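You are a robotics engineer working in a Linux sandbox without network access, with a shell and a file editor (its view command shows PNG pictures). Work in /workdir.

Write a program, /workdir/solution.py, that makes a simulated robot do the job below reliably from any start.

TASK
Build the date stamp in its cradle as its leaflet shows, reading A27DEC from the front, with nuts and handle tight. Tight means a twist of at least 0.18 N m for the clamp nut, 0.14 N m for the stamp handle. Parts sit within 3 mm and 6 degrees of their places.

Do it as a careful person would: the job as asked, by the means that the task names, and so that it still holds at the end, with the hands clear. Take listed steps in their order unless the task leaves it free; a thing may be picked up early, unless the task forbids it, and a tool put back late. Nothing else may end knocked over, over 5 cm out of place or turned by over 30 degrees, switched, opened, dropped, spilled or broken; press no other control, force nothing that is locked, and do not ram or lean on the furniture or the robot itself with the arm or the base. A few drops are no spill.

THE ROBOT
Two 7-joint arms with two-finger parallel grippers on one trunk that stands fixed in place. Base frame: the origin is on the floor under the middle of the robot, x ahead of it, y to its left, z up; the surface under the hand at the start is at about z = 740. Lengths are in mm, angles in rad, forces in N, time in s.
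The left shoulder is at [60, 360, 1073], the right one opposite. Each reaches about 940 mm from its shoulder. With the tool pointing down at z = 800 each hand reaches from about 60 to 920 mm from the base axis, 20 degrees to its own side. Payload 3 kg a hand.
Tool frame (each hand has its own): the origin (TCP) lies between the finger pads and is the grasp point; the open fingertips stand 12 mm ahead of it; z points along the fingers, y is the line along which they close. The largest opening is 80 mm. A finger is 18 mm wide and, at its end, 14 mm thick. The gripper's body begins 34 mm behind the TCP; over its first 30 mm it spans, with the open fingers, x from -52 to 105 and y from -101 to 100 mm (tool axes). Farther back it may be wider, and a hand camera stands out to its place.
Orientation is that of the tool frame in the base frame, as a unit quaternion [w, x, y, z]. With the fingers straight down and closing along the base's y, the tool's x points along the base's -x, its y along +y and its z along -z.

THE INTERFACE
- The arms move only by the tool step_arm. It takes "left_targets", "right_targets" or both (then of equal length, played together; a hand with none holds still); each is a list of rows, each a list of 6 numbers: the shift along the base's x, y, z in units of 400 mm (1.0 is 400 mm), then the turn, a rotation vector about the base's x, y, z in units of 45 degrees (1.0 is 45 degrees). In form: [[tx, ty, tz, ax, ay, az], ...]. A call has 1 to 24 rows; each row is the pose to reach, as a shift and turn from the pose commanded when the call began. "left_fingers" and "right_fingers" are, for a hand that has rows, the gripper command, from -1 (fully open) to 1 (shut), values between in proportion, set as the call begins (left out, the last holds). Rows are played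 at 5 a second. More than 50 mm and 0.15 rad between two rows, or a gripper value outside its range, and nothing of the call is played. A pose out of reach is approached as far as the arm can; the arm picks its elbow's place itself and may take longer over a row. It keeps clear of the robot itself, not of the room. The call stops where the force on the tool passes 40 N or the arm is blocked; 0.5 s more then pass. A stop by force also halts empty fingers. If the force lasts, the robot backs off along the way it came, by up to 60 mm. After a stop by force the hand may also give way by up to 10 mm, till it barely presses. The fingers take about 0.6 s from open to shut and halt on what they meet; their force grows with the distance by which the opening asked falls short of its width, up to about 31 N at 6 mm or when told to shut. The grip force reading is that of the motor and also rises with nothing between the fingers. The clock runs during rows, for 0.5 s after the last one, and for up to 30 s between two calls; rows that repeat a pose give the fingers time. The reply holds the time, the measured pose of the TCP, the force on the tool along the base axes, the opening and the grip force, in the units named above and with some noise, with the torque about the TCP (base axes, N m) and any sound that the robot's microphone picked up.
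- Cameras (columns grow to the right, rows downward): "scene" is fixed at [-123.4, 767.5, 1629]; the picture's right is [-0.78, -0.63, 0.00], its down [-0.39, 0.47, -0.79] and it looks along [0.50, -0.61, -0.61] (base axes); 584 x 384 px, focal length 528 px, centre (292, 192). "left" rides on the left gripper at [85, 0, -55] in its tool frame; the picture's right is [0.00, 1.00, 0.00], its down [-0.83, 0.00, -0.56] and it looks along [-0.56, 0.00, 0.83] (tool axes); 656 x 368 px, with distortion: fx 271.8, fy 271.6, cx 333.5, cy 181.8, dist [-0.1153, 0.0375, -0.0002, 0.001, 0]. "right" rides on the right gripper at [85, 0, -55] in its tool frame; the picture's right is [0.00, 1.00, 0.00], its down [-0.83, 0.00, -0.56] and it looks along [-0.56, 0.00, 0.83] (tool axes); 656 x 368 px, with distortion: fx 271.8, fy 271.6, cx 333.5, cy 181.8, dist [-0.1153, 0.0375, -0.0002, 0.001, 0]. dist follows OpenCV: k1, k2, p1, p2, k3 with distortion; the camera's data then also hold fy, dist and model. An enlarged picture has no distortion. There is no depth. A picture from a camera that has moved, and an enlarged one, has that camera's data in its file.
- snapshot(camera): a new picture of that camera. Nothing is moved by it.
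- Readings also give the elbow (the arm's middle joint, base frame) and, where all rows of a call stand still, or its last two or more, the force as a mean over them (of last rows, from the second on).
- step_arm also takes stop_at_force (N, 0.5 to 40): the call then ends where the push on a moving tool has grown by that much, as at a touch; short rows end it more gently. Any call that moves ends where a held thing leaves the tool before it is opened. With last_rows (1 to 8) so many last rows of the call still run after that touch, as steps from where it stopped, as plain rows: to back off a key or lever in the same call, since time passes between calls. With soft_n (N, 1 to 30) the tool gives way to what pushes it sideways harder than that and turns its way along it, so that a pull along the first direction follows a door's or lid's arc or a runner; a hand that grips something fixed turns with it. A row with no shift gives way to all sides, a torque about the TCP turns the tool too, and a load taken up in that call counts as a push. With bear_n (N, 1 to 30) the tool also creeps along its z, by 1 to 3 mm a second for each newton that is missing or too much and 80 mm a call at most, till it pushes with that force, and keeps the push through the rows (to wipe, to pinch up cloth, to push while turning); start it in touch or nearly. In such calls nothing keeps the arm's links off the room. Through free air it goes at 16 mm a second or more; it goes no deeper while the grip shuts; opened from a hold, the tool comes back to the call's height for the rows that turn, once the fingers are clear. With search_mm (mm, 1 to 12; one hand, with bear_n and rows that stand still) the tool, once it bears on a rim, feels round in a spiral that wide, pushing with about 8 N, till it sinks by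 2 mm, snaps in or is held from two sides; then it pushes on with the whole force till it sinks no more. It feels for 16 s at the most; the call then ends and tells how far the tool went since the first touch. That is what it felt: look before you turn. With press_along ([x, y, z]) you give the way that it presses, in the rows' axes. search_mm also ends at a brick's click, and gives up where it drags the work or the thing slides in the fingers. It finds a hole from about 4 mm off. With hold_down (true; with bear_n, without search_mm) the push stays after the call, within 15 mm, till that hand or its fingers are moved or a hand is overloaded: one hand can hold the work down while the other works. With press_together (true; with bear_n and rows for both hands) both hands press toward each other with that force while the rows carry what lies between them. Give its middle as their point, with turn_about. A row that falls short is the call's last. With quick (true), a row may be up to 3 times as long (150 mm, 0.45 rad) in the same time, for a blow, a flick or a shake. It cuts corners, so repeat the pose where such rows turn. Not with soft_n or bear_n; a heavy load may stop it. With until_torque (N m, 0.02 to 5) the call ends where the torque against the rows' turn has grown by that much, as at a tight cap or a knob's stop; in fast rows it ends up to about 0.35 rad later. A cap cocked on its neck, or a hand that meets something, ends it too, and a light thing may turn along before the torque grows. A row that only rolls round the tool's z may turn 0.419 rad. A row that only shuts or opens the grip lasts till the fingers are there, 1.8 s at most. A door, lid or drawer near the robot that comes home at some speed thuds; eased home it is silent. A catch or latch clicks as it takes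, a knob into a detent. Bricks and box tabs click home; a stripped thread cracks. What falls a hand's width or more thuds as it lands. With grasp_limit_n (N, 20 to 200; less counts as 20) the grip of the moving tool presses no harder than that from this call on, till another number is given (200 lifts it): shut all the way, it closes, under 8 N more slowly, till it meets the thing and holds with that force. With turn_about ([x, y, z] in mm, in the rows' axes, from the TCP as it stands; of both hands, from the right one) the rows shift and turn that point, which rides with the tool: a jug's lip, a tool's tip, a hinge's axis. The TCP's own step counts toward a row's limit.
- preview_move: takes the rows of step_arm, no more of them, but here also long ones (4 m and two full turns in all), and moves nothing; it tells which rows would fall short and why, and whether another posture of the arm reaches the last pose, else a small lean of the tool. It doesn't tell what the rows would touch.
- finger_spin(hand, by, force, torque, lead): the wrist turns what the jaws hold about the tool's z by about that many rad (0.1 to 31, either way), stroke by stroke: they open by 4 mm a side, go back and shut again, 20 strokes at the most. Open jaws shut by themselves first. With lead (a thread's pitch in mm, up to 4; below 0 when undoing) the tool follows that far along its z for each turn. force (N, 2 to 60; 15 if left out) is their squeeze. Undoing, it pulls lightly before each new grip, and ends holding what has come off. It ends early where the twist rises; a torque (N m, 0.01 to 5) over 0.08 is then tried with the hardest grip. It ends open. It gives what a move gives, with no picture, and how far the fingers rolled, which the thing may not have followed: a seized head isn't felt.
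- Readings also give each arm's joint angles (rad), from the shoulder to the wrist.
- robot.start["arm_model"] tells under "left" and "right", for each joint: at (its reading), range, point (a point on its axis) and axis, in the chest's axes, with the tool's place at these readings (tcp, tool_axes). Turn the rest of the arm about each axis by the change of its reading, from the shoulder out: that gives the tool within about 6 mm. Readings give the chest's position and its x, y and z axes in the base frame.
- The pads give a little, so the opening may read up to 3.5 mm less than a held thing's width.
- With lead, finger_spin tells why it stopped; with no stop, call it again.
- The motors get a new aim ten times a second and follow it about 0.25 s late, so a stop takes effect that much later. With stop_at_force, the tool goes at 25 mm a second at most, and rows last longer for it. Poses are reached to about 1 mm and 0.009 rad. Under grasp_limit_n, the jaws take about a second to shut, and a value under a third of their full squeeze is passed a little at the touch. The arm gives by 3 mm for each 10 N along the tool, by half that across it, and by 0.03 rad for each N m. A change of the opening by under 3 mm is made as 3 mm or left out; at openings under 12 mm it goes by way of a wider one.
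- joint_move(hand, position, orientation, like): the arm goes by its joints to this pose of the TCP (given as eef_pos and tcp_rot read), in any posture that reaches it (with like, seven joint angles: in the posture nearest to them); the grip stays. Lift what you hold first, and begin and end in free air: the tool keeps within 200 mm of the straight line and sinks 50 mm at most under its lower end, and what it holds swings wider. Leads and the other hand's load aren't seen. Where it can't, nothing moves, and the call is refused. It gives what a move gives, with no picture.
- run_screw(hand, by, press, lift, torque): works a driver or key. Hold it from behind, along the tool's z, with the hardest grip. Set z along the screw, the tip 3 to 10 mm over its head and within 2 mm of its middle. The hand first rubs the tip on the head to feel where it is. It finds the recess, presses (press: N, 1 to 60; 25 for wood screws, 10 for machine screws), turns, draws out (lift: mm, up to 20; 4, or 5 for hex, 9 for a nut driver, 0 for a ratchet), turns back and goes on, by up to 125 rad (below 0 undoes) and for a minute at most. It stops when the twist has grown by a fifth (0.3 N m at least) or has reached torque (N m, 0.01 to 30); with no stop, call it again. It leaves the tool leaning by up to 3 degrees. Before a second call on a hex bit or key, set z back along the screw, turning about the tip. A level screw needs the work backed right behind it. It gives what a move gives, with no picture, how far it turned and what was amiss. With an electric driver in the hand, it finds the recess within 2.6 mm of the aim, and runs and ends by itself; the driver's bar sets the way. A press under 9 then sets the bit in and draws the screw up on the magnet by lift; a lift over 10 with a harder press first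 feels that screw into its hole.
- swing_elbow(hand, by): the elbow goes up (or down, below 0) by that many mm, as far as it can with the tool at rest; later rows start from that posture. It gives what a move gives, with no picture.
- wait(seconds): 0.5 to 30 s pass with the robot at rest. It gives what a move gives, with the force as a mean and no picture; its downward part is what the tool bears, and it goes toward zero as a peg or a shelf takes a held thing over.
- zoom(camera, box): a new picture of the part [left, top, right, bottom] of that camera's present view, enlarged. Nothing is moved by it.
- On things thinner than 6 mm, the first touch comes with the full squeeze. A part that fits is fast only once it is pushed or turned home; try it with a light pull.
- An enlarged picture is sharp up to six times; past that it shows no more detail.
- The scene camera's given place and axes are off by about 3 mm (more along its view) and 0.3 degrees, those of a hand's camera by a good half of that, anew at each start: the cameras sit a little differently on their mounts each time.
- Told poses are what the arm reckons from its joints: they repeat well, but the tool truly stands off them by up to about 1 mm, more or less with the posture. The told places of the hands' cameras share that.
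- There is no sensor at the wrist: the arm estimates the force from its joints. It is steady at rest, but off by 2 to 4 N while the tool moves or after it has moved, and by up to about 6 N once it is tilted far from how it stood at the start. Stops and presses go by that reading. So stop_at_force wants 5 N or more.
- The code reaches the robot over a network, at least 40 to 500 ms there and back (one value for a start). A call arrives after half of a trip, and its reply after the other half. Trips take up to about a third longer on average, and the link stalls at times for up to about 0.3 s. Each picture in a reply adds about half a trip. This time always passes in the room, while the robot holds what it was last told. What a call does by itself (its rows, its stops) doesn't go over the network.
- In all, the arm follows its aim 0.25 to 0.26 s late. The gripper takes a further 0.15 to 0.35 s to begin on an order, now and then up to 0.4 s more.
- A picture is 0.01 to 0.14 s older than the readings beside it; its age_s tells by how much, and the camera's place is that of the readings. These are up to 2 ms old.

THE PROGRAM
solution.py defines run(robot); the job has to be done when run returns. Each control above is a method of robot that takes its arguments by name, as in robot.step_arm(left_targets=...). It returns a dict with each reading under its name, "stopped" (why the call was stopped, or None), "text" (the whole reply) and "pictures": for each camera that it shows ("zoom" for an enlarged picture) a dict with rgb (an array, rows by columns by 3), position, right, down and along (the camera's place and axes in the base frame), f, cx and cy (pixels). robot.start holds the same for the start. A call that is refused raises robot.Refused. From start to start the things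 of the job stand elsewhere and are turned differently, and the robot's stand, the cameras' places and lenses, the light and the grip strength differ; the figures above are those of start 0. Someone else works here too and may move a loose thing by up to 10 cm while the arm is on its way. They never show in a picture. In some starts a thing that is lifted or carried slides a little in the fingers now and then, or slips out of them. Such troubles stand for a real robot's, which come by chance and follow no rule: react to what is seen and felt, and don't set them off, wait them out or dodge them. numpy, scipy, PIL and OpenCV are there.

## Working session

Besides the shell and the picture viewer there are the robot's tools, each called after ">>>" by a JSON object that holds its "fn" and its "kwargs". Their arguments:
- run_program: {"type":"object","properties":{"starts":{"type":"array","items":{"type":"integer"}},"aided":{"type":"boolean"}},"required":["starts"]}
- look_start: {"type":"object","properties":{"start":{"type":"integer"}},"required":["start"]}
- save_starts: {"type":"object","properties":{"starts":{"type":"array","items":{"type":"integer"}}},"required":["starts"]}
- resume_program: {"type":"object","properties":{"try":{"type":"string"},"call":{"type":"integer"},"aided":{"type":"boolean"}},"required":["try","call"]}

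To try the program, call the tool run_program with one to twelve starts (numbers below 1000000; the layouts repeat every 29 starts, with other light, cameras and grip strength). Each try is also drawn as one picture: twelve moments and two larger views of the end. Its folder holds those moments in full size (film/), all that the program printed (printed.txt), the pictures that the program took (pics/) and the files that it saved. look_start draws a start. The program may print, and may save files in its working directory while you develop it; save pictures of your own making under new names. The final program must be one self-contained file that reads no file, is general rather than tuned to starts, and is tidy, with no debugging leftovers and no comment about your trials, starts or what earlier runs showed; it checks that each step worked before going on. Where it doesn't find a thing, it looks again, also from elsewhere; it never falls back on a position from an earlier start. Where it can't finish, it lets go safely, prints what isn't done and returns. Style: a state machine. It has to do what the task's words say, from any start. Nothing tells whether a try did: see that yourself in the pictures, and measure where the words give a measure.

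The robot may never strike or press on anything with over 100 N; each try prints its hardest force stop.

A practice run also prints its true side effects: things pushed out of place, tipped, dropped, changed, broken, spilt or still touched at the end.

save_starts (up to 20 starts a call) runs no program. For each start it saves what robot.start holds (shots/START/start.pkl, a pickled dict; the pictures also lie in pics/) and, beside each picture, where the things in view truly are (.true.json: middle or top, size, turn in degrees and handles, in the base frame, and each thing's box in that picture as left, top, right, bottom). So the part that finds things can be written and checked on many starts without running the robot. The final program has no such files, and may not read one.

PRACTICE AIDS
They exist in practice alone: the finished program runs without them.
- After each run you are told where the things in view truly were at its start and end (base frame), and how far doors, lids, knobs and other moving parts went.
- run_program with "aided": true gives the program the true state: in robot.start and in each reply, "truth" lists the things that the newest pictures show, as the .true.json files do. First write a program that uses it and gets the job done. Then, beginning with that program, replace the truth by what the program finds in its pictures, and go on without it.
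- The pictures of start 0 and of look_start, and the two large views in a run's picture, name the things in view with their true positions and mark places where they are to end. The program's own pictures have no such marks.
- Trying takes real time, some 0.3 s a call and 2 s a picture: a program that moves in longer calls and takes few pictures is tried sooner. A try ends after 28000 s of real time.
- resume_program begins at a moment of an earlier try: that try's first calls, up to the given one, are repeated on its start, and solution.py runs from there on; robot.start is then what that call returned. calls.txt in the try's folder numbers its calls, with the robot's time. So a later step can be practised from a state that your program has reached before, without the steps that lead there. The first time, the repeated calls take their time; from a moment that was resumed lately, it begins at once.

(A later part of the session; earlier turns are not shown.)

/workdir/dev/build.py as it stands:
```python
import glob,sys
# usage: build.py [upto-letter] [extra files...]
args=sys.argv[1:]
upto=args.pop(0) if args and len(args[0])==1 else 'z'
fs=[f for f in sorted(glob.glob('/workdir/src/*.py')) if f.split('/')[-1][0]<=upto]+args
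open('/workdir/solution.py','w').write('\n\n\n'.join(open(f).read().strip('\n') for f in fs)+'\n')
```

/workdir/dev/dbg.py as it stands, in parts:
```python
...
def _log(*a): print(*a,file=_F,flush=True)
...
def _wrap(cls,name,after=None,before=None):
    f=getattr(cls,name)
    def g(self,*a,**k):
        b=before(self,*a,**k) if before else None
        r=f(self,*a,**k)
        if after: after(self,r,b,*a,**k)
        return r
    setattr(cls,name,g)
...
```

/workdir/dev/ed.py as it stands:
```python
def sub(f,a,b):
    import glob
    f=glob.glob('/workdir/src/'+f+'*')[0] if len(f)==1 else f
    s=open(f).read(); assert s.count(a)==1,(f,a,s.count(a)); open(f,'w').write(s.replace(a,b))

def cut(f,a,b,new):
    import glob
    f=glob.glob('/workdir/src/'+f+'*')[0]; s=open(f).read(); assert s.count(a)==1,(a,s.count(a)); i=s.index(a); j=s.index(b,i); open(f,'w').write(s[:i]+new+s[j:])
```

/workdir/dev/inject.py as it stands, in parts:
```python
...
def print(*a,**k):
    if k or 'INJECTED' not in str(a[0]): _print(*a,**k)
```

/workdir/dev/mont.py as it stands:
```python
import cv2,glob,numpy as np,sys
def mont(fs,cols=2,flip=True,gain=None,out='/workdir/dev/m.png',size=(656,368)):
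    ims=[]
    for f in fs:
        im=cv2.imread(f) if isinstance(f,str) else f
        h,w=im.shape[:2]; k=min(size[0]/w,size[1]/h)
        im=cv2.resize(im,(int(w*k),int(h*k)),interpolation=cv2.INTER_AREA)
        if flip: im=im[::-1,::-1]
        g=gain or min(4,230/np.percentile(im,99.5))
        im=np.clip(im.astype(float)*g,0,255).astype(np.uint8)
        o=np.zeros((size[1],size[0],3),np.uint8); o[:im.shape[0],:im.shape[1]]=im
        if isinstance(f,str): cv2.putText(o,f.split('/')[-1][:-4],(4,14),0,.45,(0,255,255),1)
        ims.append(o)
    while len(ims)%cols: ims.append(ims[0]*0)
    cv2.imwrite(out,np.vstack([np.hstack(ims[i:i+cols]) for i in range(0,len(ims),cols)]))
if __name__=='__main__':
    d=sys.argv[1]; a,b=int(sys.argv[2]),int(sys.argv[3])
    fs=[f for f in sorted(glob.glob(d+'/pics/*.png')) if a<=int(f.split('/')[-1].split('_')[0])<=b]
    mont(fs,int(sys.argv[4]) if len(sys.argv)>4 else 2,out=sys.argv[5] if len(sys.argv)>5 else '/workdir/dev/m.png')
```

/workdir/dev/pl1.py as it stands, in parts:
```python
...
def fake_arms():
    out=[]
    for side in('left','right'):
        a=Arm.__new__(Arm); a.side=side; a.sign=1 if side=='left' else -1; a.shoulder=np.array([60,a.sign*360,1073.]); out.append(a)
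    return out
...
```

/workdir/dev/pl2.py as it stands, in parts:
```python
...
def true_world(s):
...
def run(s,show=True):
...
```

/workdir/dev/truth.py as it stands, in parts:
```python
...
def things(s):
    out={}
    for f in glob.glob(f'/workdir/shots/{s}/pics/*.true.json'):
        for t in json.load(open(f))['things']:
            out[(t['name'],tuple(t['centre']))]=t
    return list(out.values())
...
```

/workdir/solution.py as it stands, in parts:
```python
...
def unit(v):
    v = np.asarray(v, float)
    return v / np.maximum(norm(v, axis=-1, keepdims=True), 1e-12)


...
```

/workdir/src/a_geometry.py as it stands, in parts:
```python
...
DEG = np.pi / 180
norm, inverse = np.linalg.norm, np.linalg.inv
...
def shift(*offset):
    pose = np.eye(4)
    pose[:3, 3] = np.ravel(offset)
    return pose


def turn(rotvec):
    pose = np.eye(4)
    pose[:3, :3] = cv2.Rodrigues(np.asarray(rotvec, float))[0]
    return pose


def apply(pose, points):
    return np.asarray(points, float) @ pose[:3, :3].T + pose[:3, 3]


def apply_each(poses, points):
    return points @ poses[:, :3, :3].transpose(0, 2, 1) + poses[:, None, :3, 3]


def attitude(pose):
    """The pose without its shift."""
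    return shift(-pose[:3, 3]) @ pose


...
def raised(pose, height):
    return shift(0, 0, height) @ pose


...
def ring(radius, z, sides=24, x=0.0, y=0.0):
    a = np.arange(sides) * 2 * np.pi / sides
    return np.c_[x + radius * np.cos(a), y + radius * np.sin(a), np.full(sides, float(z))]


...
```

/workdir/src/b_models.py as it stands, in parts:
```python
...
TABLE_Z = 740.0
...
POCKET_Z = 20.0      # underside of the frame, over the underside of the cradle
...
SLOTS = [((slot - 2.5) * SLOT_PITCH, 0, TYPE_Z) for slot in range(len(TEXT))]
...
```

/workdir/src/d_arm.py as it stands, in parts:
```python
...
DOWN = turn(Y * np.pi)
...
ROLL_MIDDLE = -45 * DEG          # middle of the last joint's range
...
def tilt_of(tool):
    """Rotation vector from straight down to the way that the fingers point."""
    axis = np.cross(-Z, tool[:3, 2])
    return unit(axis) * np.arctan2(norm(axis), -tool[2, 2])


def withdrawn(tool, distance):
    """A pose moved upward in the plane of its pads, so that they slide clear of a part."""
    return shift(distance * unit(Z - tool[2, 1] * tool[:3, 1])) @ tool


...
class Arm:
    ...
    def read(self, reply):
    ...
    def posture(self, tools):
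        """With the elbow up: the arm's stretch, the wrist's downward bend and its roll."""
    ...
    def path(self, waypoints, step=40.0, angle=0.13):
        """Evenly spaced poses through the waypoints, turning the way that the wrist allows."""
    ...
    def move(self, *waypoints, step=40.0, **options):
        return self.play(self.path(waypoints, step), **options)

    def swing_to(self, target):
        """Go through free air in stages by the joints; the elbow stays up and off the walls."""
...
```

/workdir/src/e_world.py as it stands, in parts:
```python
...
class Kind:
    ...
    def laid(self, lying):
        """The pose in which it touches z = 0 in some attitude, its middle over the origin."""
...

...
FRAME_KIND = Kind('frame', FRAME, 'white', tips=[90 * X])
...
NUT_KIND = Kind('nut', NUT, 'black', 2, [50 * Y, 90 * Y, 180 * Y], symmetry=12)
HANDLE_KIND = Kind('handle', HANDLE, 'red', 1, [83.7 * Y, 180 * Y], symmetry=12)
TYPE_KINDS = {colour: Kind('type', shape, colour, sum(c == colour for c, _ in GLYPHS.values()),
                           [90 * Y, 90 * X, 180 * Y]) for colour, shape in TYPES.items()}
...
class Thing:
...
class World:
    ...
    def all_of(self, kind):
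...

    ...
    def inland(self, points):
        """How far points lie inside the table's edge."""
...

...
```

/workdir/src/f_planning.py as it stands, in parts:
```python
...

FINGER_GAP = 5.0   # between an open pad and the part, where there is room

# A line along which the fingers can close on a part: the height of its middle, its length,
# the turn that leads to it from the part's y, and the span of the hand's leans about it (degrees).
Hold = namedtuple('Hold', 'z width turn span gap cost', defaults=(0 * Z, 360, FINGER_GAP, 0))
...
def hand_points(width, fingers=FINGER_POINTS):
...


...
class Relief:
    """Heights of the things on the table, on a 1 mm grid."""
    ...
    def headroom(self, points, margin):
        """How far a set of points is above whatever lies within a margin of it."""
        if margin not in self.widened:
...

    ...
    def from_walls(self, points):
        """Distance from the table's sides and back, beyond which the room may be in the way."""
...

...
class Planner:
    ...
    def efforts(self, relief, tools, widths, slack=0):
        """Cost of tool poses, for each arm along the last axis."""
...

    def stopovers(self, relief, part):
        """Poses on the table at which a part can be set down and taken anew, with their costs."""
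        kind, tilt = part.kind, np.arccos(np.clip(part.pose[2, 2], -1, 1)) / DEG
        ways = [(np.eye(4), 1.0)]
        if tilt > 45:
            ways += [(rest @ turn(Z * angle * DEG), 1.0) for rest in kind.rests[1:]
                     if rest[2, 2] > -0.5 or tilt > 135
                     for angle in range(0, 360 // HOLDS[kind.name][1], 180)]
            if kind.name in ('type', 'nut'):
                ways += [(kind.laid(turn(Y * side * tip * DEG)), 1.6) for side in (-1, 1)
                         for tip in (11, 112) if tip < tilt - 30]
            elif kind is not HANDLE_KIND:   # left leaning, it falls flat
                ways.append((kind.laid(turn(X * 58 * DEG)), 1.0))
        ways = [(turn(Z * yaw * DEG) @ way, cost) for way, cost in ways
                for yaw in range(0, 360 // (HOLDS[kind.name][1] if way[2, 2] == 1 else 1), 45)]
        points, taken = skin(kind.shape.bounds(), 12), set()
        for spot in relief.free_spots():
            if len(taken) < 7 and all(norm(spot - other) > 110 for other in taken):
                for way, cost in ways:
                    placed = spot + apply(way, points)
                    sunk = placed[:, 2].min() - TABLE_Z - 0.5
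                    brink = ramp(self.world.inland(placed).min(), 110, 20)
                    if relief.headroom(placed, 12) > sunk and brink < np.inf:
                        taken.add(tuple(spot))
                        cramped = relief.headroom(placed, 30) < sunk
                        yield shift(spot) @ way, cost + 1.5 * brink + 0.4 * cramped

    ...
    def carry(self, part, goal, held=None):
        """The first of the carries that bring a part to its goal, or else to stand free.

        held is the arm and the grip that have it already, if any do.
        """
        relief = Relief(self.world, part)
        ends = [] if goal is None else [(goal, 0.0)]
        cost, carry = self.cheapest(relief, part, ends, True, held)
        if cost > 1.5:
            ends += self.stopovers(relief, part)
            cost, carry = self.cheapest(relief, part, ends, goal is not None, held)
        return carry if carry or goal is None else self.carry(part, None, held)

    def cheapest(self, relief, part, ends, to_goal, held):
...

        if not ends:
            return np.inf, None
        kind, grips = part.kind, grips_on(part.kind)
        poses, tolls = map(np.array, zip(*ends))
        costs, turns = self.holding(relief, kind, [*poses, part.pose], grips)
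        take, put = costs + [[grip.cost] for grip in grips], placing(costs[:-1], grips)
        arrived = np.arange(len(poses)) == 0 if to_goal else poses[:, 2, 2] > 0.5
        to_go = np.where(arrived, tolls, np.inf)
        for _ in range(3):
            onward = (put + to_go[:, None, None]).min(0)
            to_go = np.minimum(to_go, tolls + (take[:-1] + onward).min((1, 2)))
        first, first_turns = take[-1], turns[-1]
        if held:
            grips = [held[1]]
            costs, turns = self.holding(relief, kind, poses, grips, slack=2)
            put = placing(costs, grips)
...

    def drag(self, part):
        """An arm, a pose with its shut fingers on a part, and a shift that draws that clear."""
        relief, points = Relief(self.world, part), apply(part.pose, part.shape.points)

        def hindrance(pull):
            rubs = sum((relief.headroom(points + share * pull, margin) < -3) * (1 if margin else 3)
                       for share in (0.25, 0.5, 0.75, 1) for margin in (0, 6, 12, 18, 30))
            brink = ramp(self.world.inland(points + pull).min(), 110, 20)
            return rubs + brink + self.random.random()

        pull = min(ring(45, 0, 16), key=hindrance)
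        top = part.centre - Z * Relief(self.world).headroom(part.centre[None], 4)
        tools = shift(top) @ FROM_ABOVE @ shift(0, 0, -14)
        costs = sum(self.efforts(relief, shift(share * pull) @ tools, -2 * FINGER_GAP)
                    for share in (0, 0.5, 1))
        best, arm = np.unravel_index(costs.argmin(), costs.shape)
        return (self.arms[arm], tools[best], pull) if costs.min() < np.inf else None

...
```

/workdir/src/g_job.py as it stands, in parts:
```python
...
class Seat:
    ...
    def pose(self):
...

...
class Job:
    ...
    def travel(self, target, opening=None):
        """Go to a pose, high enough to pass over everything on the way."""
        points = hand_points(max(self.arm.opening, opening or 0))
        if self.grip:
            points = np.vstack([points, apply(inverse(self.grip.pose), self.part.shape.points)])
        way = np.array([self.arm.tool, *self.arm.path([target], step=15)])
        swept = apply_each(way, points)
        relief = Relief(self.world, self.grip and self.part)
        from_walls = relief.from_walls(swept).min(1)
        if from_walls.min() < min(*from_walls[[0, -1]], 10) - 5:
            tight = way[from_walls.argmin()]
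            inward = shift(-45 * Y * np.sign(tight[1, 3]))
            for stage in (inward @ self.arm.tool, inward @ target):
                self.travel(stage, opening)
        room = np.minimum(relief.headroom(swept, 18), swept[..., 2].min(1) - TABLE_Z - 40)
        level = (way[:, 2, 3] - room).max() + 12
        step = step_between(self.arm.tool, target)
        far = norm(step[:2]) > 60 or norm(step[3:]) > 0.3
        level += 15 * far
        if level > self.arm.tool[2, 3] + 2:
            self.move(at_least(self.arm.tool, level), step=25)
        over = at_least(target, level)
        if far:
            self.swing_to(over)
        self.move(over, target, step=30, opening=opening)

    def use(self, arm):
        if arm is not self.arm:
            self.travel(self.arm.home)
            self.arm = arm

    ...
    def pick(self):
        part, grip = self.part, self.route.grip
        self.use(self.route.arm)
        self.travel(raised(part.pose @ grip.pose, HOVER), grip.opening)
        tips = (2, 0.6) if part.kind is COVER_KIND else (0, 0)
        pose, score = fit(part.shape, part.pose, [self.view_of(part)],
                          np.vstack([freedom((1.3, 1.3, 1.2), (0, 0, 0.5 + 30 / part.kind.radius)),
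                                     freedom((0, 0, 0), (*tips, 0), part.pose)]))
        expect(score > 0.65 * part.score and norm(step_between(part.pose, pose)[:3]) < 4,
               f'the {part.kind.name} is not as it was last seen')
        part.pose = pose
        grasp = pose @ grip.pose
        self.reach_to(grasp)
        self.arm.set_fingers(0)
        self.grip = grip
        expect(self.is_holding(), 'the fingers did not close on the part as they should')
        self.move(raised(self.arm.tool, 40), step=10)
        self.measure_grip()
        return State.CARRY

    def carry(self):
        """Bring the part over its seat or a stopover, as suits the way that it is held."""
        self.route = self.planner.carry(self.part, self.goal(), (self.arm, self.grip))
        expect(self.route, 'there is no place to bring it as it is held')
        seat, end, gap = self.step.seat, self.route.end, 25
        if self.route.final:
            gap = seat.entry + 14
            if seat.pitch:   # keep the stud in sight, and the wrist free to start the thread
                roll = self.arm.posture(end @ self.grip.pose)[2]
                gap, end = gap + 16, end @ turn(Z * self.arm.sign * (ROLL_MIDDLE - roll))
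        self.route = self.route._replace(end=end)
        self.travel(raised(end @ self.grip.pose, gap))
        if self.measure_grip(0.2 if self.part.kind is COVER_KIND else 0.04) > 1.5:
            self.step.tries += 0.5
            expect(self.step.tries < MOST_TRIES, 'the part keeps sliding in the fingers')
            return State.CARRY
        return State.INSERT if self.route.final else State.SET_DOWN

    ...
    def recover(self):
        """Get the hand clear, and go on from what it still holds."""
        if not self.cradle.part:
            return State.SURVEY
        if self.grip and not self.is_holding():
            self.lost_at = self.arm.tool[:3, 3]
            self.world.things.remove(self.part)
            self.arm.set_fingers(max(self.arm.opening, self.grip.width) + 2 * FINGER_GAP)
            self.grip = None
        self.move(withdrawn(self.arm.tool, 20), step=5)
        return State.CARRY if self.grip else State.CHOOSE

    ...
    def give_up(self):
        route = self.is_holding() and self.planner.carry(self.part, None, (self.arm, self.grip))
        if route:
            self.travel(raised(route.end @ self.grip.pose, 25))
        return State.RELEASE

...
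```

View /workdir/dev/m.png

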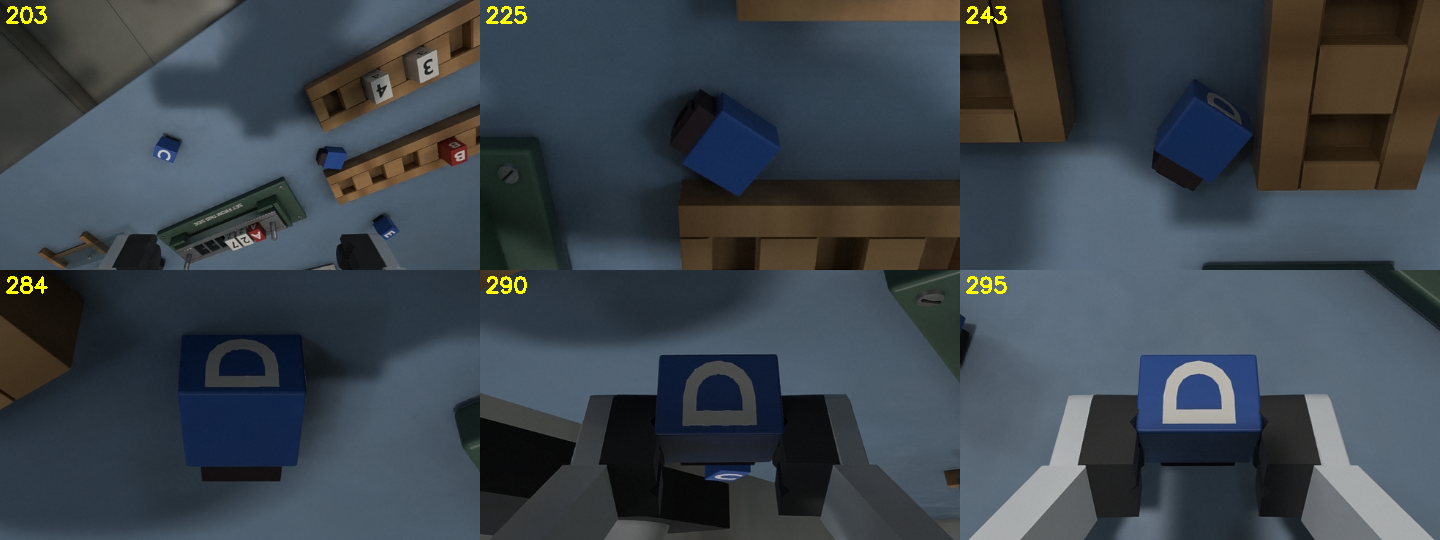

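```bash
cd /workdir && cat dev/drops.py dev/inject.py dev/p_drop.py; for p in 033 036; do python3 dev/drops.py $p | cut -c1-150 | head -40; done; python3 -c "import mujoco" 
```

```text
import glob,sys,re
for d in sorted(sum([glob.glob('/workdir/runs/%s*'%a) for a in sys.argv[1:]],[])):
    try: L=open(d+'/trace.txt').read().split('\n')
    except: continue
    loc=plan=st=''
    for i,l in enumerate(L):
        if l[:1].isdigit(): st=' '.join(l.split()[:2])
        if 'locate True' in l: loc=re.sub(r'\s+',' ',l.split('True')[1])[:30]
        if 'plan (' in l: plan=re.sub(r'\s+',' ',l.split("'")[-2][:16]+l.split("'")[-1][:7])
        if '!!' in l and ('left the tool' in l or 'slipped out' in l):
            nxt=next((re.sub(r'\s+',' ',x.split('new')[1]) for x in L[i:i+25] if ' new ' in x),None)
            print(d[14:],st,loc,'->',plan,'AT',re.sub(r'\s+',' ',l.split('[')[-1])[:19],'NEW',nxt)
_R=[None]; _DR={}
_bj=Arm.by_joints
def _drop(self,tool,like):
    r=_bj(self,tool,like); j=_J[0]
    if _R[0] is None: _R[0]=np.random.default_rng(int(abs(self.robot.start['left_eef_pos'][0])*10))
    if not r and j and j.grip and j.arm is self:
        key=j.step.seat.name; p={'type':.3,'nut':.8,'handle':.6,'cover':.4,'frame':.3}[j.part.kind.name]
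        if key not in _DR: _DR[key]=_R[0].random()<p
        if _DR[key] and _R[0].random()<.4 and j.world.inland(self.tool[:3,3])>110:
            _DR[key]=False; self.set_fingers(self.opening+8); self.set_fingers(0); return 'INJECTED: the held thing left the tool'
    return r
Arm.by_joints=_drop
_print=print
def print(*a,**k):
    if k or 'INJECTED' not in str(a[0]): _print(*a,**k)
class Done(Exception): pass
def run(robot):
    j=Job(robot); r=np.random.default_rng(int(abs(robot.start['left_eef_pos'][0])*10)); D=[]
    keep=int(r.integers(1,4)); carry=Job.carry; choose=Job.choose; gone=[]
    def mychoose(self):
        for s in self.steps:
            if s.verb!='fit': s.done=True
        if all(s.done for s in self.steps): return State.FINISH
        return choose(self)
    def mycarry(self):
        if self.steps.index(self.step)<=keep or self.part is not self.candidate(): return carry(self)
        part=self.part; F=self.seats[0].part.pose
        x=self.step.seat.offset[0,3] if r.random()<.4 else r.uniform(-90,90)
        spot=apply(F,(x,r.uniform(-22,22),0)); P=self.arm.tool@inverse(self.grip.pose); part.pose=P
        T=shift(np.r_[spot[:2]-part.centre[:2],r.uniform(812,835)-part.corners[:,2].min()])@self.arm.tool
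        if self.arm.strain(T,6)==np.inf: T=self.arm.rolled(tool_pose(T[:3,3]+10*Z),0)
        self.travel(raised(T,25)); self.feel_to(T); self.arm.set_fingers(60); self.grip=None; self.move(raised(T,60))
        self.world.things.remove(part); e=dict(kind=KINDS.index(part.kind),glyph=part.glyph,spot=spot,n=[]); self.eyes=[]
        study=self.world.study; self.world.study=lambda v:None
        for d in (270,270,270):
            self.go_and_look(np.r_[spot[:2],750],d); e['n'].append(_N[0])
        tr=robot.snapshot(camera=self.arm.side)['truth']; e['truth']=tr
        names={'A':'letter a','2':'two','7':'seven','D':'letter d','E':'letter e','C':'letter c'}
        import json; tr=tr if isinstance(tr,list) else tr['things']
        mid=lambda t:np.array(t['centre'],float)
        c=[mid(t) for t in tr if names.get(part.glyph,part.kind.name) in t['name'] and 'rest' not in t['name'] and all(norm(mid(t)-g)>6 for g in gone)]
        if c:
            c=min(c,key=lambda p:norm(p-spot)); gone.append(c); e['centre']=c; self.eyes=[]
            for _ in range(3):
                self.go_and_look(c,160+.6*part.kind.radius); e['n'].append(_N[0])
                self.arm.look_at(c+r.normal(size=3)*2+box(*[(-1,1)]*3)*(part.kind.radius*.75+14)); e['n'].append(_N[0])
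        self.world.study=study
        part.pose=shift(100,0,600); part.fixed=True; self.world.things.append(part); self.step.done=True
        D.append(e); pickle.dump(D,open('drops.pkl','wb'))
        return State.CHOOSE
    Job.carry=mycarry; Job.choose=mychoose
    c=next(s for s in j.steps if s.seat.kind is COVER_KIND); j.steps.remove(c); j.steps.append(c)
    j.run()
033_start10 120 CARRY  cover None [ 600.2 -102.1 753 -> [756. 276. 740. , False AT 678.4 87.5 820.5 14 NEW None
033_start10 307 CARRY  type A [515.9 -24.3 739.9 -0. -> [635.6 -26.8 757, True) AT 544.5 -23.5 865.2 - NEW None
033_start10 596 CARRY  type C [497.5 62.7 740. -61.5 -> [ 635.6 -123.7 , True) AT  635.3 -123.3 865.3 NEW None
033_start10 887 CARRY  nut None [ 701.9 -138.5 740.3 -> [ 636.1 -148.2 , True) AT  635.5 -148.5 854.5 NEW None
033_start10 1174 CARRY  nut None [ 690. -316.6 740.5  -> [ 635.4 -2.8 , True) AT  662.7 -159.4 859.4 NEW None
033_start10 1889 CARRY  handle None [ 769.1 -529.7 75 -> [ 696. -264. 74, False AT  704.5 -343.8 872.7 NEW None
033_start11 176 CARRY  frame None [ 575.1 -463.6 740 -> [685. -25.9 760, True) AT  612.8 -317.9 820.2 NEW None
033_start11 430 CARRY  type 7 [792. 120.6 740.5 44.7 -> [685.2 -15.8 756, True) AT 756.7 74.9 856.2 18 NEW None
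033_start11 745 CARRY  type C [ 572.2 -56.1 739.9 -1 -> [685.4 -74.5 756, True) AT 684.6 -75. 865.2 -9 NEW None
033_start11 936 CARRY  nut None [ 749.6 -179.9 745.8 -> [ 636. -336. 74, False AT  719. -234.3 831.1  NEW None
033_start11 1412 CARRY  nut None [ 820.3 -322.6 740.5 -> [685.9 47.2 796, True) AT  752.8 -138.1 854.7 NEW None
033_start12 296 CARRY  type 2 [481. 43.4 740.4 -48.4 -> [634.7 4.4 756, True) AT 634.9 4.2 849.8 -89 NEW None
033_start12 808 CARRY  cover None [493.5 -8.9 741.7  -> [635.7 -24.7 788, True) AT  564.4 -16.7 844.6  NEW None
033_start13 251 CARRY  type A [819.6 91.8 739.8 164. -> [ 564. -156. 74, False AT  561.4 -155.9 859.1 NEW None
033_start13 588 CARRY  type A [563.4 -35.5 740.7 -90 -> [685.3 -26.9 756, True) AT 563.4 -35.6 864.4 - NEW None
033_start13 1027 CARRY  type D [ 489.2 -83.5 739.3 -1 -> [685.4 -84.7 756, True) AT 685.5 -84.2 848.8 - NEW  type E [ 612.9 -229.2 740. 43.5 0. ] 0.76
033_start6 111 CARRY  type 2 [711.4 0.8 740.5 9.8 0 -> [516. -84. 740. , False AT 613.2 -42.3 833.4 9 NEW None
033_start6 196 PICK  type 2 [613.1 -41.5 752.6 4.6 -> [ 732. -168. 74, False AT 613.1 -41.4 818.4 - NEW None
033_start6 710 CARRY  type E [748.5 187.4 739.8 26. -> [635.6 -54.1 756, True) AT 635.4 -54.6 850.5 9 NEW None
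033_start6 827 CARRY  type C [475. -9.4 739.9 -54.4 -> [634.9 -73.9 756, True) AT 634.7 -74.2 865.2 - NEW None
033_start6 1043 CARRY  nut None [ 656.3 -194.3 740.6 -> [635.7 -97.3 796, True) AT  635.5 -96.8 851.1  NEW None
033_start6 1828 CARRY  handle None [ 697.8 -330. 751 -> [ 660. -360. 74, False AT  659.8 -359.7 865.5 NEW None
033_start9 183 CARRY  type A [ 472.7 350.3 739.6 -1 -> [634.9 -25.8 756, True) AT 580.3 99.1 865.4 78 NEW None
033_start9 334 CARRY  type 2 [653.6 51.8 740.2 84.4 -> [516. 12. 740. , False AT 584.6 31.8 843.5 42 NEW None
033_start9 469 CARRY  type None [440.7 40.2 748.8 1 -> [ 504. -339.1 , False AT  489.6 -222.8 839.9 NEW None
033_start9 961 CARRY  cover None [ 490.8 -150.1 742 -> [635.7 -74.2 788, True) AT 636.1 -74.2 845.7 9 NEW None
033_start9 1384 CARRY  nut None [ 708.8 -229.3 740.5 -> [ 635.2 -147.4 , True) AT  634.7 -147.4 850.2 NEW None
033_start9 1697 CARRY  nut None [ 720.1 -294.1 740.5 -> [635.1 -2.1 796, True) AT  678.1 -147.3 860.4 NEW None
033_start9 2339 CARRY  handle None [ 838.1 -426. 750 -> [ 696. -264. 74, False AT  755. -319.5 873. - NEW None
036_start12 283 CARRY  type 2 [481. 43.5 740.6 -48.4 -> [635.3 4.4 756, True) AT 635.6 4.2 849.2 -89 NEW  type 2 [635. 2.5 763.2 -89.8 8.5] 0.78
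036_start12 700 CARRY  cover None [484.3 -76. 740.9  -> [635.6 -25.5 788, True) AT 534.4 -58.5 844.5 1 NEW  cover None [532.3 -60.5 757. 145.6 11.2] 0
036_start12 821 CARRY  nut None [ 626.5 -200.7 740.9 -> [636. -98.3 796, True) AT  636. -98.6 850.9 - NEW  nut None [635.6 -98.4 803.5 13.4 0.5] 0.76
036_start12 1635 CARRY  handle None [ 595.1 -393.7 74 -> [636.5 -25.4 796, True) AT  615.3 -209.4 900.1 NEW  handle None [ 615.7 -208.7 740.2 -0.2 0. 
036_start52 261 CARRY  type 7 [756.8 -98.3 740.1 -98 -> [686. -65.1 756, True) AT 685.7 -65.3 849. -8 NEW  type 7 [684.2 -65.3 757.5 -88.7 3. ] 0.66
036_start52 647 CARRY  nut None [ 822.3 -175.2 740.4 -> [ 686.1 -147.9 , True) AT  685.6 -148.1 850.6 NEW  nut None [ 685.5 -147.8 804.4 12.7 0.8] 0.7
036_start52 908 CARRY  nut None [ 728.1 -323.2 740.7 -> [564. 0. 740. , False AT  644.2 -161.6 860.8 NEW  nut None [596.1 84.3 736. -0.1 2.9] 0.73
036_start63 332 CARRY  type 7 [659.7 152.6 739.7 32. -> [734.8 34.3 756, True) AT 709.8 73.4 865.5 13 NEW  type None [ 603.1 24.1 748.5 -129.4 90. ] 0
036_start63 658 CARRY  type E [806.4 262.2 739.6 -94 -> [734.5 -4.7 755, True) AT 770.3 127.6 864.9 8 NEW  type None [724.3 161.4 748.2 -77. 90.5] 0.7
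036_start63 956 CARRY  type C [ 623.4 -120.4 740.3 - -> [735.6 -23.6 756, True) AT  680. -71.6 865.9 - NEW None
036_start67 1158 CARRY  handle None [ 837.5 -425.1 75 -> [ 696. -264. 74, False AT  754.2 -319.7 873.2 NEW  handle None [ 702.4 -144.1 751.4 -81.7 82.
036_start68 120 CARRY  cover None [ 599.8 -103.8 754 -> [756. 276. 740. , False AT  756. 276.7 822.9 - NEW  cover None [755.4 277. 742.8 51. 0.1] 0.53
036_start68 482 CARRY  type E [ 428.4 -236. 739.8 11 -> [ 635.4 -104.4 , True) AT  531.3 -170. 863.5  NEW  type E [ 544.8 -200.8 754.1 -158.6 91.3] 0.
036_start68 893 CARRY  nut None [ 745.1 -176. 740.5  -> [ 635.6 -149.2 , True) AT  635.7 -149.2 854.4 NEW  nut None [ 635.4 -148.7 804.7 3.6 0.2] 0.69
036_start69 311 CARRY  type 7 [803.8 132.8 740.3 44. -> [685.6 -14.2 756, True) AT 685.2 -15. 849.7 89 NEW  type 7 [685.5 -14.1 756.7 -90.6 0.6] 0.72
036_start69 690 CARRY  cover None [ 522.3 -221.3 745 -> [685.8 -24.7 788, True) AT 686.1 -24.6 842.8 - NEW  cover None [ 995.8 -265.7 744.1 168.1 8.6]
036_start69 1103 CARRY  nut None [ 797.3 -380.4 740.3 -> [684.7 48. 796, True) AT  759.5 -237.4 859.9 NEW  nut None [ 759.1 -238.4 741.6 1.2 1.9] 0.75
036_start69 1636 CARRY  handle None [ 851.6 -309.3 75 -> [ 672. -192.2 , False AT  777.6 -301.8 832.6 NEW  handle None [ 751.3 -219.5 752.5 -73.3 82.7
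036_start73 277 CARRY  type D [682. 349.2 739.8 -37. -> [634.8 -84.2 756, True) AT 649.9 60.7 865.3 10 NEW  type D [649.8 61.4 740.4 -71.4 1.1] 0.62
036_start73 1126 CARRY  handle None [ 675.1 -473.9 75 -> [ 696. -228.2 , False AT  657.1 -381.8 828.5 NEW  handle None [ 703.8 -335.3 752. -134.1 83.1
036_start76 256 CARRY  type 7 [ 456.8 64.8 747.4 -13 -> [744. 72. 740. , False AT 743.7 82.5 843.8 90 NEW  type None [717.7 73.7 752.9 -89.6 90.4] 0.7
036_start76 1080 CARRY  nut None [ 721.3 -305.1 741.  -> [ 635.2 -2.1 , True) AT  635.3 -2.1 858.2 - NEW  nut None [805.3 -19.5 740.2 13.2 2.4] 0.66
036_start76 1654 CARRY  handle None [ 773.9 -357.6 75 -> [ 708. -228.2 , False AT  708.2 -283.9 851.1 NEW  handle None [ 704.6 -211.7 751.5 -88.1 82.9
```

```bash
cd /workdir && cat > /tmp/e1.py <<'EOF'
exec(open('/workdir/dev/ed.py').read())
sub('f', '''    def stopovers(self, relief, part):
        """Poses on the table at which a part can be set down and taken anew, with their costs."""
        kind, tilt = part.kind, np.arccos(np.clip(part.pose[2, 2], -1, 1)) / DEG
        ways = [(np.eye(4), 1.0)]
''', '''    def stopovers(self, relief, part, grip):
        """Poses on the table at which a part can be set down and taken anew, with their costs."""
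        kind, tilt = part.kind, np.arccos(np.clip(part.pose[2, 2], -1, 1)) / DEG
        ways = [(np.eye(4), 1.0)]
        if grip:   # however it has turned in the fingers, an upright hand can put it down
            tilt = max(tilt, norm(tilt_of(grip.pose)) / DEG)
            ways.append((raised(kind.laid(attitude(DOWN @ inverse(grip.pose))), 2), 5.0))
''')
sub('f', 'ends += self.stopovers(relief, part)', 'ends += self.stopovers(relief, part, held and held[1])')
sub('f', 'to_go = np.where(arrived, tolls, np.inf)', 'to_go = tolls + np.where(arrived, 0, 50 if held else np.inf)')
sub('f', '''    def drag(self, part):
''', '''    def low_way(self, part, arm, grip, target):
        """Stages of a carry that keep low and inland, so that a fall does the least harm."""
        relief = Relief(self.world, part)
        load = apply(inverse(grip.pose), part.shape.points)
        points = np.vstack([hand_points(grip.width), load])
        straight = np.array([arm.tool, *arm.path([target], step=50, angle=0.5)[:-1]])
        arch = np.sin(np.pi * np.linspace(0, 1, len(straight)) ** 2)
        best, least = None, np.inf
        for bow in (np.zeros(3), *ring(30, 0, 8), *ring(60, 0, 8)):
            way = straight.copy()
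            way[:, :3, 3] += np.outer(arch, bow)
            stages = apply_each(way, points)
            swept = np.linspace(stages[:-1], stages[1:], 9)
            lacking = CLEARANCE - relief.headroom(swept, CLEARANCE).min(0)
            fall = apply_each(way, load)[..., 2].min(1) - TABLE_Z
            rise = np.max([np.r_[0, lacking], np.r_[lacking, 0], LIFT - fall], axis=0)
            way[:, 2, 3] += rise
            risk = ((fall + rise) / np.clip(self.world.inland(way[:, :3, 3]), 20, 200)) ** 2
            effort = self.efforts(relief, way, grip.width, slack=2)[:, self.arms.index(arm)]
            cost = np.mean(risk + 0.03 * effort) + 1e-4 * norm(bow)
            if cost < least and relief.from_walls(swept).min() > 0:
                best, least = way, cost
        return best

    def drag(self, part):
''')
sub('f', '''FINGER_GAP = 5.0   # between an open pad and the part, where there is room
''', '''FINGER_GAP = 5.0   # between an open pad and the part, where there is room
LIFT = 40.0        # height of a carried part over the bare table
CLEARANCE = 12     # between whatever moves and the things that it passes
''')
sub('g', '''swept[..., 2].min(1) - TABLE_Z - 40)
        level = (way[:, 2, 3] - room).max() + 12''', '''swept[..., 2].min(1) - TABLE_Z - LIFT)
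        level = (way[:, 2, 3] - room).max() + CLEARANCE''')
sub('g', 'self.move(raised(self.arm.tool, 40), step=10)', 'self.move(raised(self.arm.tool, LIFT), step=10)')
sub('g', '''    def use(self, arm):
''', '''    def convey(self, target):
        """Go to a pose with a part, by a low way where there is one."""
        way = self.planner.low_way(self.part, self.arm, self.grip, target)
        if way is None:
            self.travel(target)
            return
        if way[0, 2, 3] > self.arm.tool[2, 3] + 2:
            self.move(way[0], step=25)
        for stage in way[1:]:
            self.swing_to(stage)
        self.move(target, step=15)

    def use(self, arm):
''')
sub('g', 'self.travel(raised(end @ self.grip.pose, gap))', 'self.convey(raised(end @ self.grip.pose, gap))')
sub('g', 'self.travel(raised(route.end @ self.grip.pose, 25))', 'self.convey(raised(route.end @ self.grip.pose, 25))')
sub('g', '''        self.move(withdrawn(self.arm.tool, 20), step=5)
''', '''        if self.arm.tool[2, 3] < TABLE_Z + 140:
            self.arm.move(withdrawn(self.arm.tool, 20), step=5)
''')
EOF
python3 /tmp/e1.py; cat dev/pl1.py dev/env.py | cut -c1-220; cat dev/t52.py | cut -c1-200
```

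```text
exec(open('dev/env.py').read())
from truth import things as true_things
def fake_arms():
    out=[]
    for side in('left','right'):
        a=Arm.__new__(Arm); a.side=side; a.sign=1 if side=='left' else -1; a.shoulder=np.array([60,a.sign*360,1073.]); out.append(a)
    return out
def survey_views(f):
    d=pickle.load(open(f,'rb')); E=d['shots']; vs=[V(e) for e in E]
    for h in ('left','right'):
        mine=[v for v,e in zip(vs,E) if e['side']==h]; t=table_tint(mine)
        for v in mine: v.sort_colours(t)
    return vs,d['truth']
import glob,pickle,sys,time
sys.path.insert(0,'/workdir/dev')
from mont import mont
for _f in sorted(glob.glob('/workdir/src/*.py')): exec(compile(open(_f).read(),_f,'exec'))
np.set_printoptions(suppress=True,precision=2,linewidth=170)
from scipy.optimize import least_squares
def draw(view,items,up=2,crop=False):
    im=cv2.resize(view.rgb[...,::-1],None,fx=up,fy=up,interpolation=cv2.INTER_CUBIC)
    im=np.clip(im*min(3,230/np.percentile(im,99.5)),0,255).astype(np.uint8); al=[]
    for shape,pose in items:
        o=Outline(shape,pose,view,3000)
        for u in (view.project(apply(pose,o.points))+.5)*up-.5:
            al.append(u); x,y=np.rint(u).astype(int); im[y:y+(2 if up>1 else 1),x:x+(2 if up>1 else 1)]=(255,0,255)
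    if crop and al:
        lo=np.maximum(np.min(al,0)-30,0).astype(int); hi=(np.max(al,0)+30).astype(int); im=im[lo[1]:hi[1],lo[0]:hi[0]]
    return im
def told_tool(r,h):
    q=r[h+'_tcp_rot']; T=shift(r[h+'_eef_pos']); T[:3,:3]=Rotation.from_quat([*q[1:],q[0]]).as_matrix(); return T
def ortho(view,T,w,h,res):
    a,b=np.meshgrid((np.arange(w)-(w-1)/2)*res,-(np.arange(h)-(h-1)/2)*res)
    return sample(view.rgb,view.project(apply(T,np.dstack([a,b,0*a]))),cv2.BORDER_CONSTANT)[...,::-1].copy()
def pts(shape,corners,idx):
    s=shape.samples[idx]; a=corners[s[:,0].astype(int)]; b=corners[s[:,1].astype(int)]
    return a+(b-a)*s[:,4:]
def corners_of(m): return np.vstack([p for p,_ in m[0]]+list(m[1]))
def measure(make,par,fixed,poses,views,free,reaches=(6,4,3,2,2),spacing=1.5,sig=1.):
    """fit shape parameters, each view with its own small pose change"""
    par=dict(par); names=[k for k in par if k not in fixed]; par0=dict(par); nf=len(free); x=np.zeros(len(names)+nf*len(views))
    def un(x):
        p=dict(par0); p.update({k:par0[k]+x[i] for i,k in enumerate(names)})
        return p,[moved(T,x[len(names)+nf*i:][:nf]@free) for i,T in enumerate(poses)]
    for reach in reaches:
        par,P=un(x); sh=Shape(*make(**par),spacing=spacing)
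        M=[]
        for T,v in zip(P,views):
            o=Outline(sh,T,v,1500); M.append((o,*o.match(T,reach)))
        def res(x):
            p,P=un(x); c=corners_of(make(**p)); r=[]
            for T,(o,uv,ac,w) in zip(P,M):
                e=((o.view.project(apply(T,pts(sh,c,o.index)))-uv)*ac).sum(1); s=.35*reach
                r.append(w*np.sign(e)*s*np.sqrt(np.log1p((e/s)**2)))
            return np.r_[np.concatenate(r),x[:len(names)]/sig,x[len(names):]*2]
        s=least_squares(res,x,method='lm',max_nfev=8*(len(x)+1),diff_step=None); x=s.x
    par,P=un(x); sh=Shape(*make(**par),spacing=spacing)
    sd=np.sqrt(np.diag(np.linalg.inv(s.jac.T@s.jac)))
    print(' '.join('%s=%.2f(%.2f)'%(k,par[k],sd[i]) for i,k in enumerate(names)))
    print('support',np.array([support(sh,T,[v]) for T,v in zip(P,views)]))
    return sh,P,par
SV=[1,3,5,7,8,10,16,17,18,21,22,26]
def load(s): return pickle.load(open(f'/workdir/runs/007_start{s}/sv.pkl','rb'))
GL={'letter a':'A','letter b':'B','letter c':'C','letter d':'D','letter e':'E','figure two':'2','figure three':'3','figure four':'4','figure seven':'7'}
K=np.array([1,1,1,57.3,57.3,57.3])
def desc(T): return np.r_[T[:3,3],heading(T[:3,0])/DEG,turn_between(turn(Z*heading(T[:3,0])),T)[:2]/DEG]
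def V(e,mount=None):
    v=View(e['c'],e['tool']@(e['mount'] if mount is None else mount),fingers_at(e['tool'],e['opening'])); v.rgb=e['c']['rgb']; return v
def measure2(make,par,fixed,groups,free,reaches=(8,6,4,3,2,2),spacing=1.,sig=1.,jit=.12):
    """groups: (pose, views); views of a group share the pose up to a small jitter"""
    names=[k for k in par if k not in fixed]; par0=dict(par); nf=len(free); views=[v for _,vs in groups for v in vs]; gi=[i for i,(_,vs) in enumerate(groups) for v in vs]
    n0=len(names); n1=n0+nf*len(groups); x=np.zeros(n1+3*len(views))
    def un(x):
        p=dict(par0); p.update({k:par0[k]+x[i] for i,k in enumerate(names)})
        return p,[shift(x[n1+3*j:][:3]*jit)@moved(groups[g][0],x[n0+nf*g:][:nf]@free) for j,g in enumerate(gi)]
    for reach in reaches:
        par,P=un(x); sh=Shape(*make(**par),spacing=spacing); M=[]
        for T,v in zip(P,views):
            o=Outline(sh,T,v,1500); M.append((o,*o.match(T,reach)))
        def res(x):
            p,P=un(x); c=corners_of(make(**p)); r=[]
            for T,(o,uv,ac,w) in zip(P,M):
                e=((o.view.project(apply(T,pts(sh,c,o.index)))-uv)*ac).sum(1); s=.35*reach
                r.append(.4*w*np.sign(e)*s*np.sqrt(np.log1p((e/s)**2)))
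            return np.r_[np.concatenate(r),x[:n0]/sig,x[n0:]]
        s=least_squares(res,x,method='trf',max_nfev=8); x=s.x
    par,P=un(x); sh=Shape(*make(**par),spacing=spacing)
    sd=np.sqrt(np.diag(np.linalg.inv(s.jac.T@s.jac)))
    print(' '.join('%s=%.2f(%.2f)'%(k,par[k],sd[i]) for i,k in enumerate(names)))
    print('support',np.array([support(sh,T,[v]) for T,v in zip(P,views)]),'jitter',np.abs(x[n1:]).max()*jit)
    return sh,P,par
def geo0(tag):
    cal=pickle.load(open('/workdir/dev/cal0.pkl','rb'))
    return cal,[e for e in pickle.load(open('/workdir/runs/006_start0/geo.pkl','rb')) if e['tag']==tag]
def camera_pose(picture):
    u, _, vt = np.linalg.svd(np.c_[picture['right'], picture['down'], picture['along']])
    pose = shift(picture['position'])
    pose[:3, :3] = u @ vt
    return pose


import sys,resource; sys.argv=sys.argv[:1]
exec(open('dev/h1.py').read()); exec(open('dev/pl1.py').read())
w=wd('036_start52',141); P=Planner(w,fake_arms()); F=w.all_of(FRAME_KIND)[0]
w.things=[t for t in w.things if t.kind is not NUT_KIND and t.kind is not COVER_KIND and t.glyph!='C']
for kind,goal in ((NUT_KIND,shift(73,0,36)),(HANDLE_KIND,shift(0,0,36)),(TYPE_KINDS['blue'],shift(SLOTS[5]))):
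  for rest in kind.rests[1:]:
    for yaw in (20,140,260):
        n=Thing(kind,shift(540,-150,740)@turn(Z*yaw*DEG)@rest); w.things.append(n); out=[]; t0=time.time()
        for i in range(6):
            tl=np.arccos(np.clip(n.pose[2,2],-1,1))/DEG; r=P.carry(n,F.pose@goal)
            if not r: out.append('NONE'); break
            te=np.arccos(np.clip(r.end[2,2],-1,1))/DEG; out.append('%d>%d(%d:%d,%d)'%(tl+.5,te+.5,r.grip.width,*[norm(tilt_of(p@r.grip.pose))/DEG for p in(r.start,r.end)]))
            if r.final: break
            n.pose=r.end
            if abs(te-112)<2 or abs(te-11)<2:
                ax=unit(np.cross(r.end[:3,2],Z)); c=n.centre; n.pose=shift(c)@turn(ax*(22 if te>90 else 11)*DEG)@shift(-c)@r.end; n.pose=raised(n.pose,740-n.corners[:,2].min())
        w.things.remove(n); print(kind.name,*out,'%.0fs'%(time.time()-t0),flush=True)
print(resource.getrusage(0).ru_maxrss/1e3)
```

```bash
cd /workdir && cat > dev/pl3.py <<'EOF'
import sys; A=sys.argv[1:]; sys.argv=sys.argv[:1]
exec(open('dev/pl2.py').read())
_c=Planner.carry; OUT=[]
def carry(self,part,goal,held=None):
    c=_c(self,part,goal,held)
    if held and c:
        a=c.arm; a.tool=raised(part.pose@c.grip.pose,LIFT); a.joints=np.r_[np.zeros(6),a.posture(a.tool)[2]]
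        n=part.kind.name; gap={'frame':24,'type':34,'cover':30,'nut':38,'handle':39}[n] if c.final else 25; end=c.end
        if c.final and n in('nut','handle'): end=end@turn(Z*a.sign*(ROLL_MIDDLE-a.posture(end@c.grip.pose)[2]))
        t=time.time(); w=self.low_way(part,a,c.grip,raised(end@c.grip.pose,gap)); t=time.time()-t
        load=apply(inverse(c.grip.pose),part.shape.points)
        OUT.append((part.glyph or n[0])+(' NONE' if w is None else ' '+','.join('%d'%z for z in apply_each(w,load)[...,2].min(1)-739.5))+(' %.1fs'%t if t>1 else ''))
    return c
Planner.carry=carry
for s in map(int,A): OUT.clear(); run(s); print(' | '.join(OUT))
EOF
python3 dev/pl3.py 0 21 8 | cut -c1-700
```

```text
0 [636. -74.] 12 21s F:L A:L 2:R 7:L D:L E:L C:R c:R3/10 n:R n:R h:R34/50R
f 44,45,45,43,44 | A 40,40,40,40,40,40,40,76,77 | 2 40,45,59,62 | 7 40,40,47,58,60 | D 40,40,40,40,46,60,61 | E 40,40,40,40,47,59,60 | C 40,40,40,40,57,60,61 | c 40,40,40,40,40,43,75,80,84 | n 40,40,40,40,68,93 | n 40,40,65,93 | h 40,40,40,40,40 | h 40,40,40,63,84,94
21 [736. -24.] 17 29s x:R11/0s xA:L30/30s xn:R20/20 F:R A:LsL 2:L 7:R D:R E:R20/20 C:LsR c:R n:L n:R h:R44/40R
c 50,47,40,40 | A 40,44,41,40,40 | n 40,45,43,41,41,40,40,40 | f 40,40,41,42,43,43,44 | A 40,40,40,40,40 | A 40,52,54,56,54 | 2 40,49,51,51,40,53,76,77 | 7 40,40,40,40,59,61,62 | D 42,44,46,52,58,60 | E 40,40,40,44,47,58,61 | C 40,40,40,40,40,40,40,40 | C 40,40,40,59,61 | c 41,74,81,69,77,83 | n 40,40,40,60,71,93 | n 40,40,40,40,40,69,93 | h 40,40,40,40,40 | h 40,40,40,40,82,94
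8 [736.  26.] 15 24s xn:R10/10 F:R20/20 A:L 2:L 7:L20/20sL D:L E:L C:L c:L n:RL n:R h:R36/50L
n 40,40,40,40,40,40 | f 40,40,41,42,43,44 | A 40,40,40,40,40,75,77 | 2 40,45,57,60 | 7 46,46,44,55,53,47,40,40 | 7 40,40,47,58,60 | D 40,40,40,40,40,59,60,61 | E 40,40,40,40,40,40,40,58,60,61,61 | C 40,40,40,40,59,61 | c 42,52,60,68,73,81 | n 40,40,40,40,40,40 | n 40,40,53,68,93 | n 40,40,40,40,68,93 | h 40,40,40,40,40,40 | h 40,40,40,69,94
```

```bash
cd /workdir && cat > dev/pl4.py <<'EOF'
import sys; sys.argv=sys.argv[:1]
exec(open('dev/pl2.py').read())
w=true_world(6); P=Planner(w,fake_arms()); F=w.things[0].pose@shift(0,0,POCKET_Z); w.all_of(FRAME_KIND)[0].pose=F
for kind,goal,rest in ((TYPE_KINDS['blue'],shift(SLOTS[3]),1),(TYPE_KINDS['blue'],shift(SLOTS[3]),2),(HANDLE_KIND,shift(0,0,36),1),(NUT_KIND,shift(73,0,36),2)):
    n=Thing(kind,shift(560,110,740)@turn(Z*50*DEG)@kind.rests[rest]); w.things.append(n)
    r=P.carry(n,F@goal); out=[]
    for ang,d in ((0,(3,0,0)),(0,(0,0,4)),(8,(0,0,0)),(-8,(0,0,0)),(25,(0,0,2)),(-25,(0,0,2))):
        g=r.grip._replace(pose=r.grip.pose@inverse(shift(d)@turn(Y*ang*DEG))); n.pose=raised(r.end@r.grip.pose,25)@inverse(g.pose); t=time.time()
        c=P.carry(n,F@goal,(r.arm,g))
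        out.append('NONE' if not c else '%d(tool %d) %.0fs'%(np.arccos(np.clip(c.end[2,2],-1,1))/DEG+.5,norm(tilt_of(c.end@g.pose))/DEG,time.time()-t))
    w.things.remove(n); print(kind.name,rest,'lean',round(norm(tilt_of(r.grip.pose))/DEG),out,flush=True)
EOF
timeout 500 python3 dev/pl4.py
```

```text
type 1 lean 90 ['90(tool 0) 7s', '90(tool 0) 7s', '90(tool 8) 7s', '90(tool 7) 7s', '90(tool 25) 7s', '90(tool 24) 7s']
type 2 lean 80 ['90(tool 9) 7s', '90(tool 9) 7s', '90(tool 1) 7s', '90(tool 17) 7s', '90(tool 15) 7s', '90(tool 34) 7s']
handle 1 lean 50 ['0(tool 50) 5s', '0(tool 50) 5s', '0(tool 58) 4s', '0(tool 42) 3s', '84(tool 8) 4s', '0(tool 25) 5s']
nut 2 lean 60 ['50(tool 10) 6s', '50(tool 10) 6s', '50(tool 18) 6s', '50(tool 2) 6s', '90(tool 4) 6s', '0(tool 35) 2s']
```

```bash
cd /workdir && python3 - <<'EOF'
exec(open('dev/ed.py').read())
sub('f','relief.headroom(swept, CLEARANCE)','relief.headroom(swept, 9)')
sub('f',"# between whatever moves and the things that it passes","# of the hand and its load over the things that they pass")
sub('dev/pl4.py',"    r=P.carry(n,F@goal); out=[]\n","    r=P.carry(n,F@goal); out=[]\n    if r.end[2,2]<.5: n.pose=r.end; r=P.carry(n,F@goal)\n")
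sub('dev/pl4.py',",(HANDLE_KIND,shift(0,0,36),1),(NUT_KIND,shift(73,0,36),2))",")")
open('dev/dbg.py','a').write('''
def _fk(a,q):
    m=a.robot.start['arm_model'][a.side]; T=np.eye(4)
    for q0,p,ax,qi in zip(m['at'],m['point'],m['axis'],q): T=T@shift(p)@turn(np.multiply(ax,qi-q0))@shift(np.negative(p))
    return apply(T,m['tcp'])
def _dev(s,r,q0,*a):
    j=_J[0]
    if j and j.grip:
        A,B,M=_fk(s,q0),_fk(s,s.joints),_fk(s,(q0+s.joints)/2); d=M-(A+B)/2; u=unit(B-A); d=d-u*(d@u)*(norm(B-A)>8)
        if norm(d)>3: _log('      DEV',d,round(norm(B-A)),s.joints-q0)
_wrap(Arm,'by_joints',_dev,lambda s,*a:s.joints.copy())
_wrap(Planner,'low_way',lambda s,w,b,*a:_log('    way','NOWAY' if w is None else w[:,2,3].round()))
''')
EOF
timeout 500 python3 dev/pl4.py; python3 - <<'EOF'
import pickle
d=pickle.load(open('/workdir/shots/0/start.pkl','rb')); print({k:(len(v)) for k,v in d['arm_model']['left'].items()})
EOF
python3 dev/build.py dev/dbg.py dev/inject.py; python3 -m py_compile solution.py; rm -rf __pycache__
```

```text
type 1 lean 40 ['0(tool 40) 1s', '0(tool 40) 1s', '11(tool 37) 6s', '0(tool 32) 2s', '90(tool 24) 6s', '0(tool 15) 2s']
type 2 lean 40 ['0(tool 40) 2s', '0(tool 40) 2s', '90(tool 41) 6s', '0(tool 32) 2s', '90(tool 24) 6s', '0(tool 15) 0s']
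{'at': 7, 'range': 7, 'point': 7, 'axis': 7, 'slides': 7, 'tcp': 3, 'tool_axes': 3}
```

```bash
cd /workdir && sed -i 's/_R\[0\].random()<.4 and/_R[0].random()<.2 and/; s/{.type.:.3,/{"type":.45,/; s/>110:/>60:/' dev/inject.py && python3 dev/build.py dev/dbg.py dev/inject.py; grep -n 'random()<' dev/inject.py | cut -c1-160
```

```text
8:        if key not in _DR: _DR[key]=_R[0].random()<p
9:        if _DR[key] and _R[0].random()<.2 and j.world.inland(self.tool[:3,3])>60:
```

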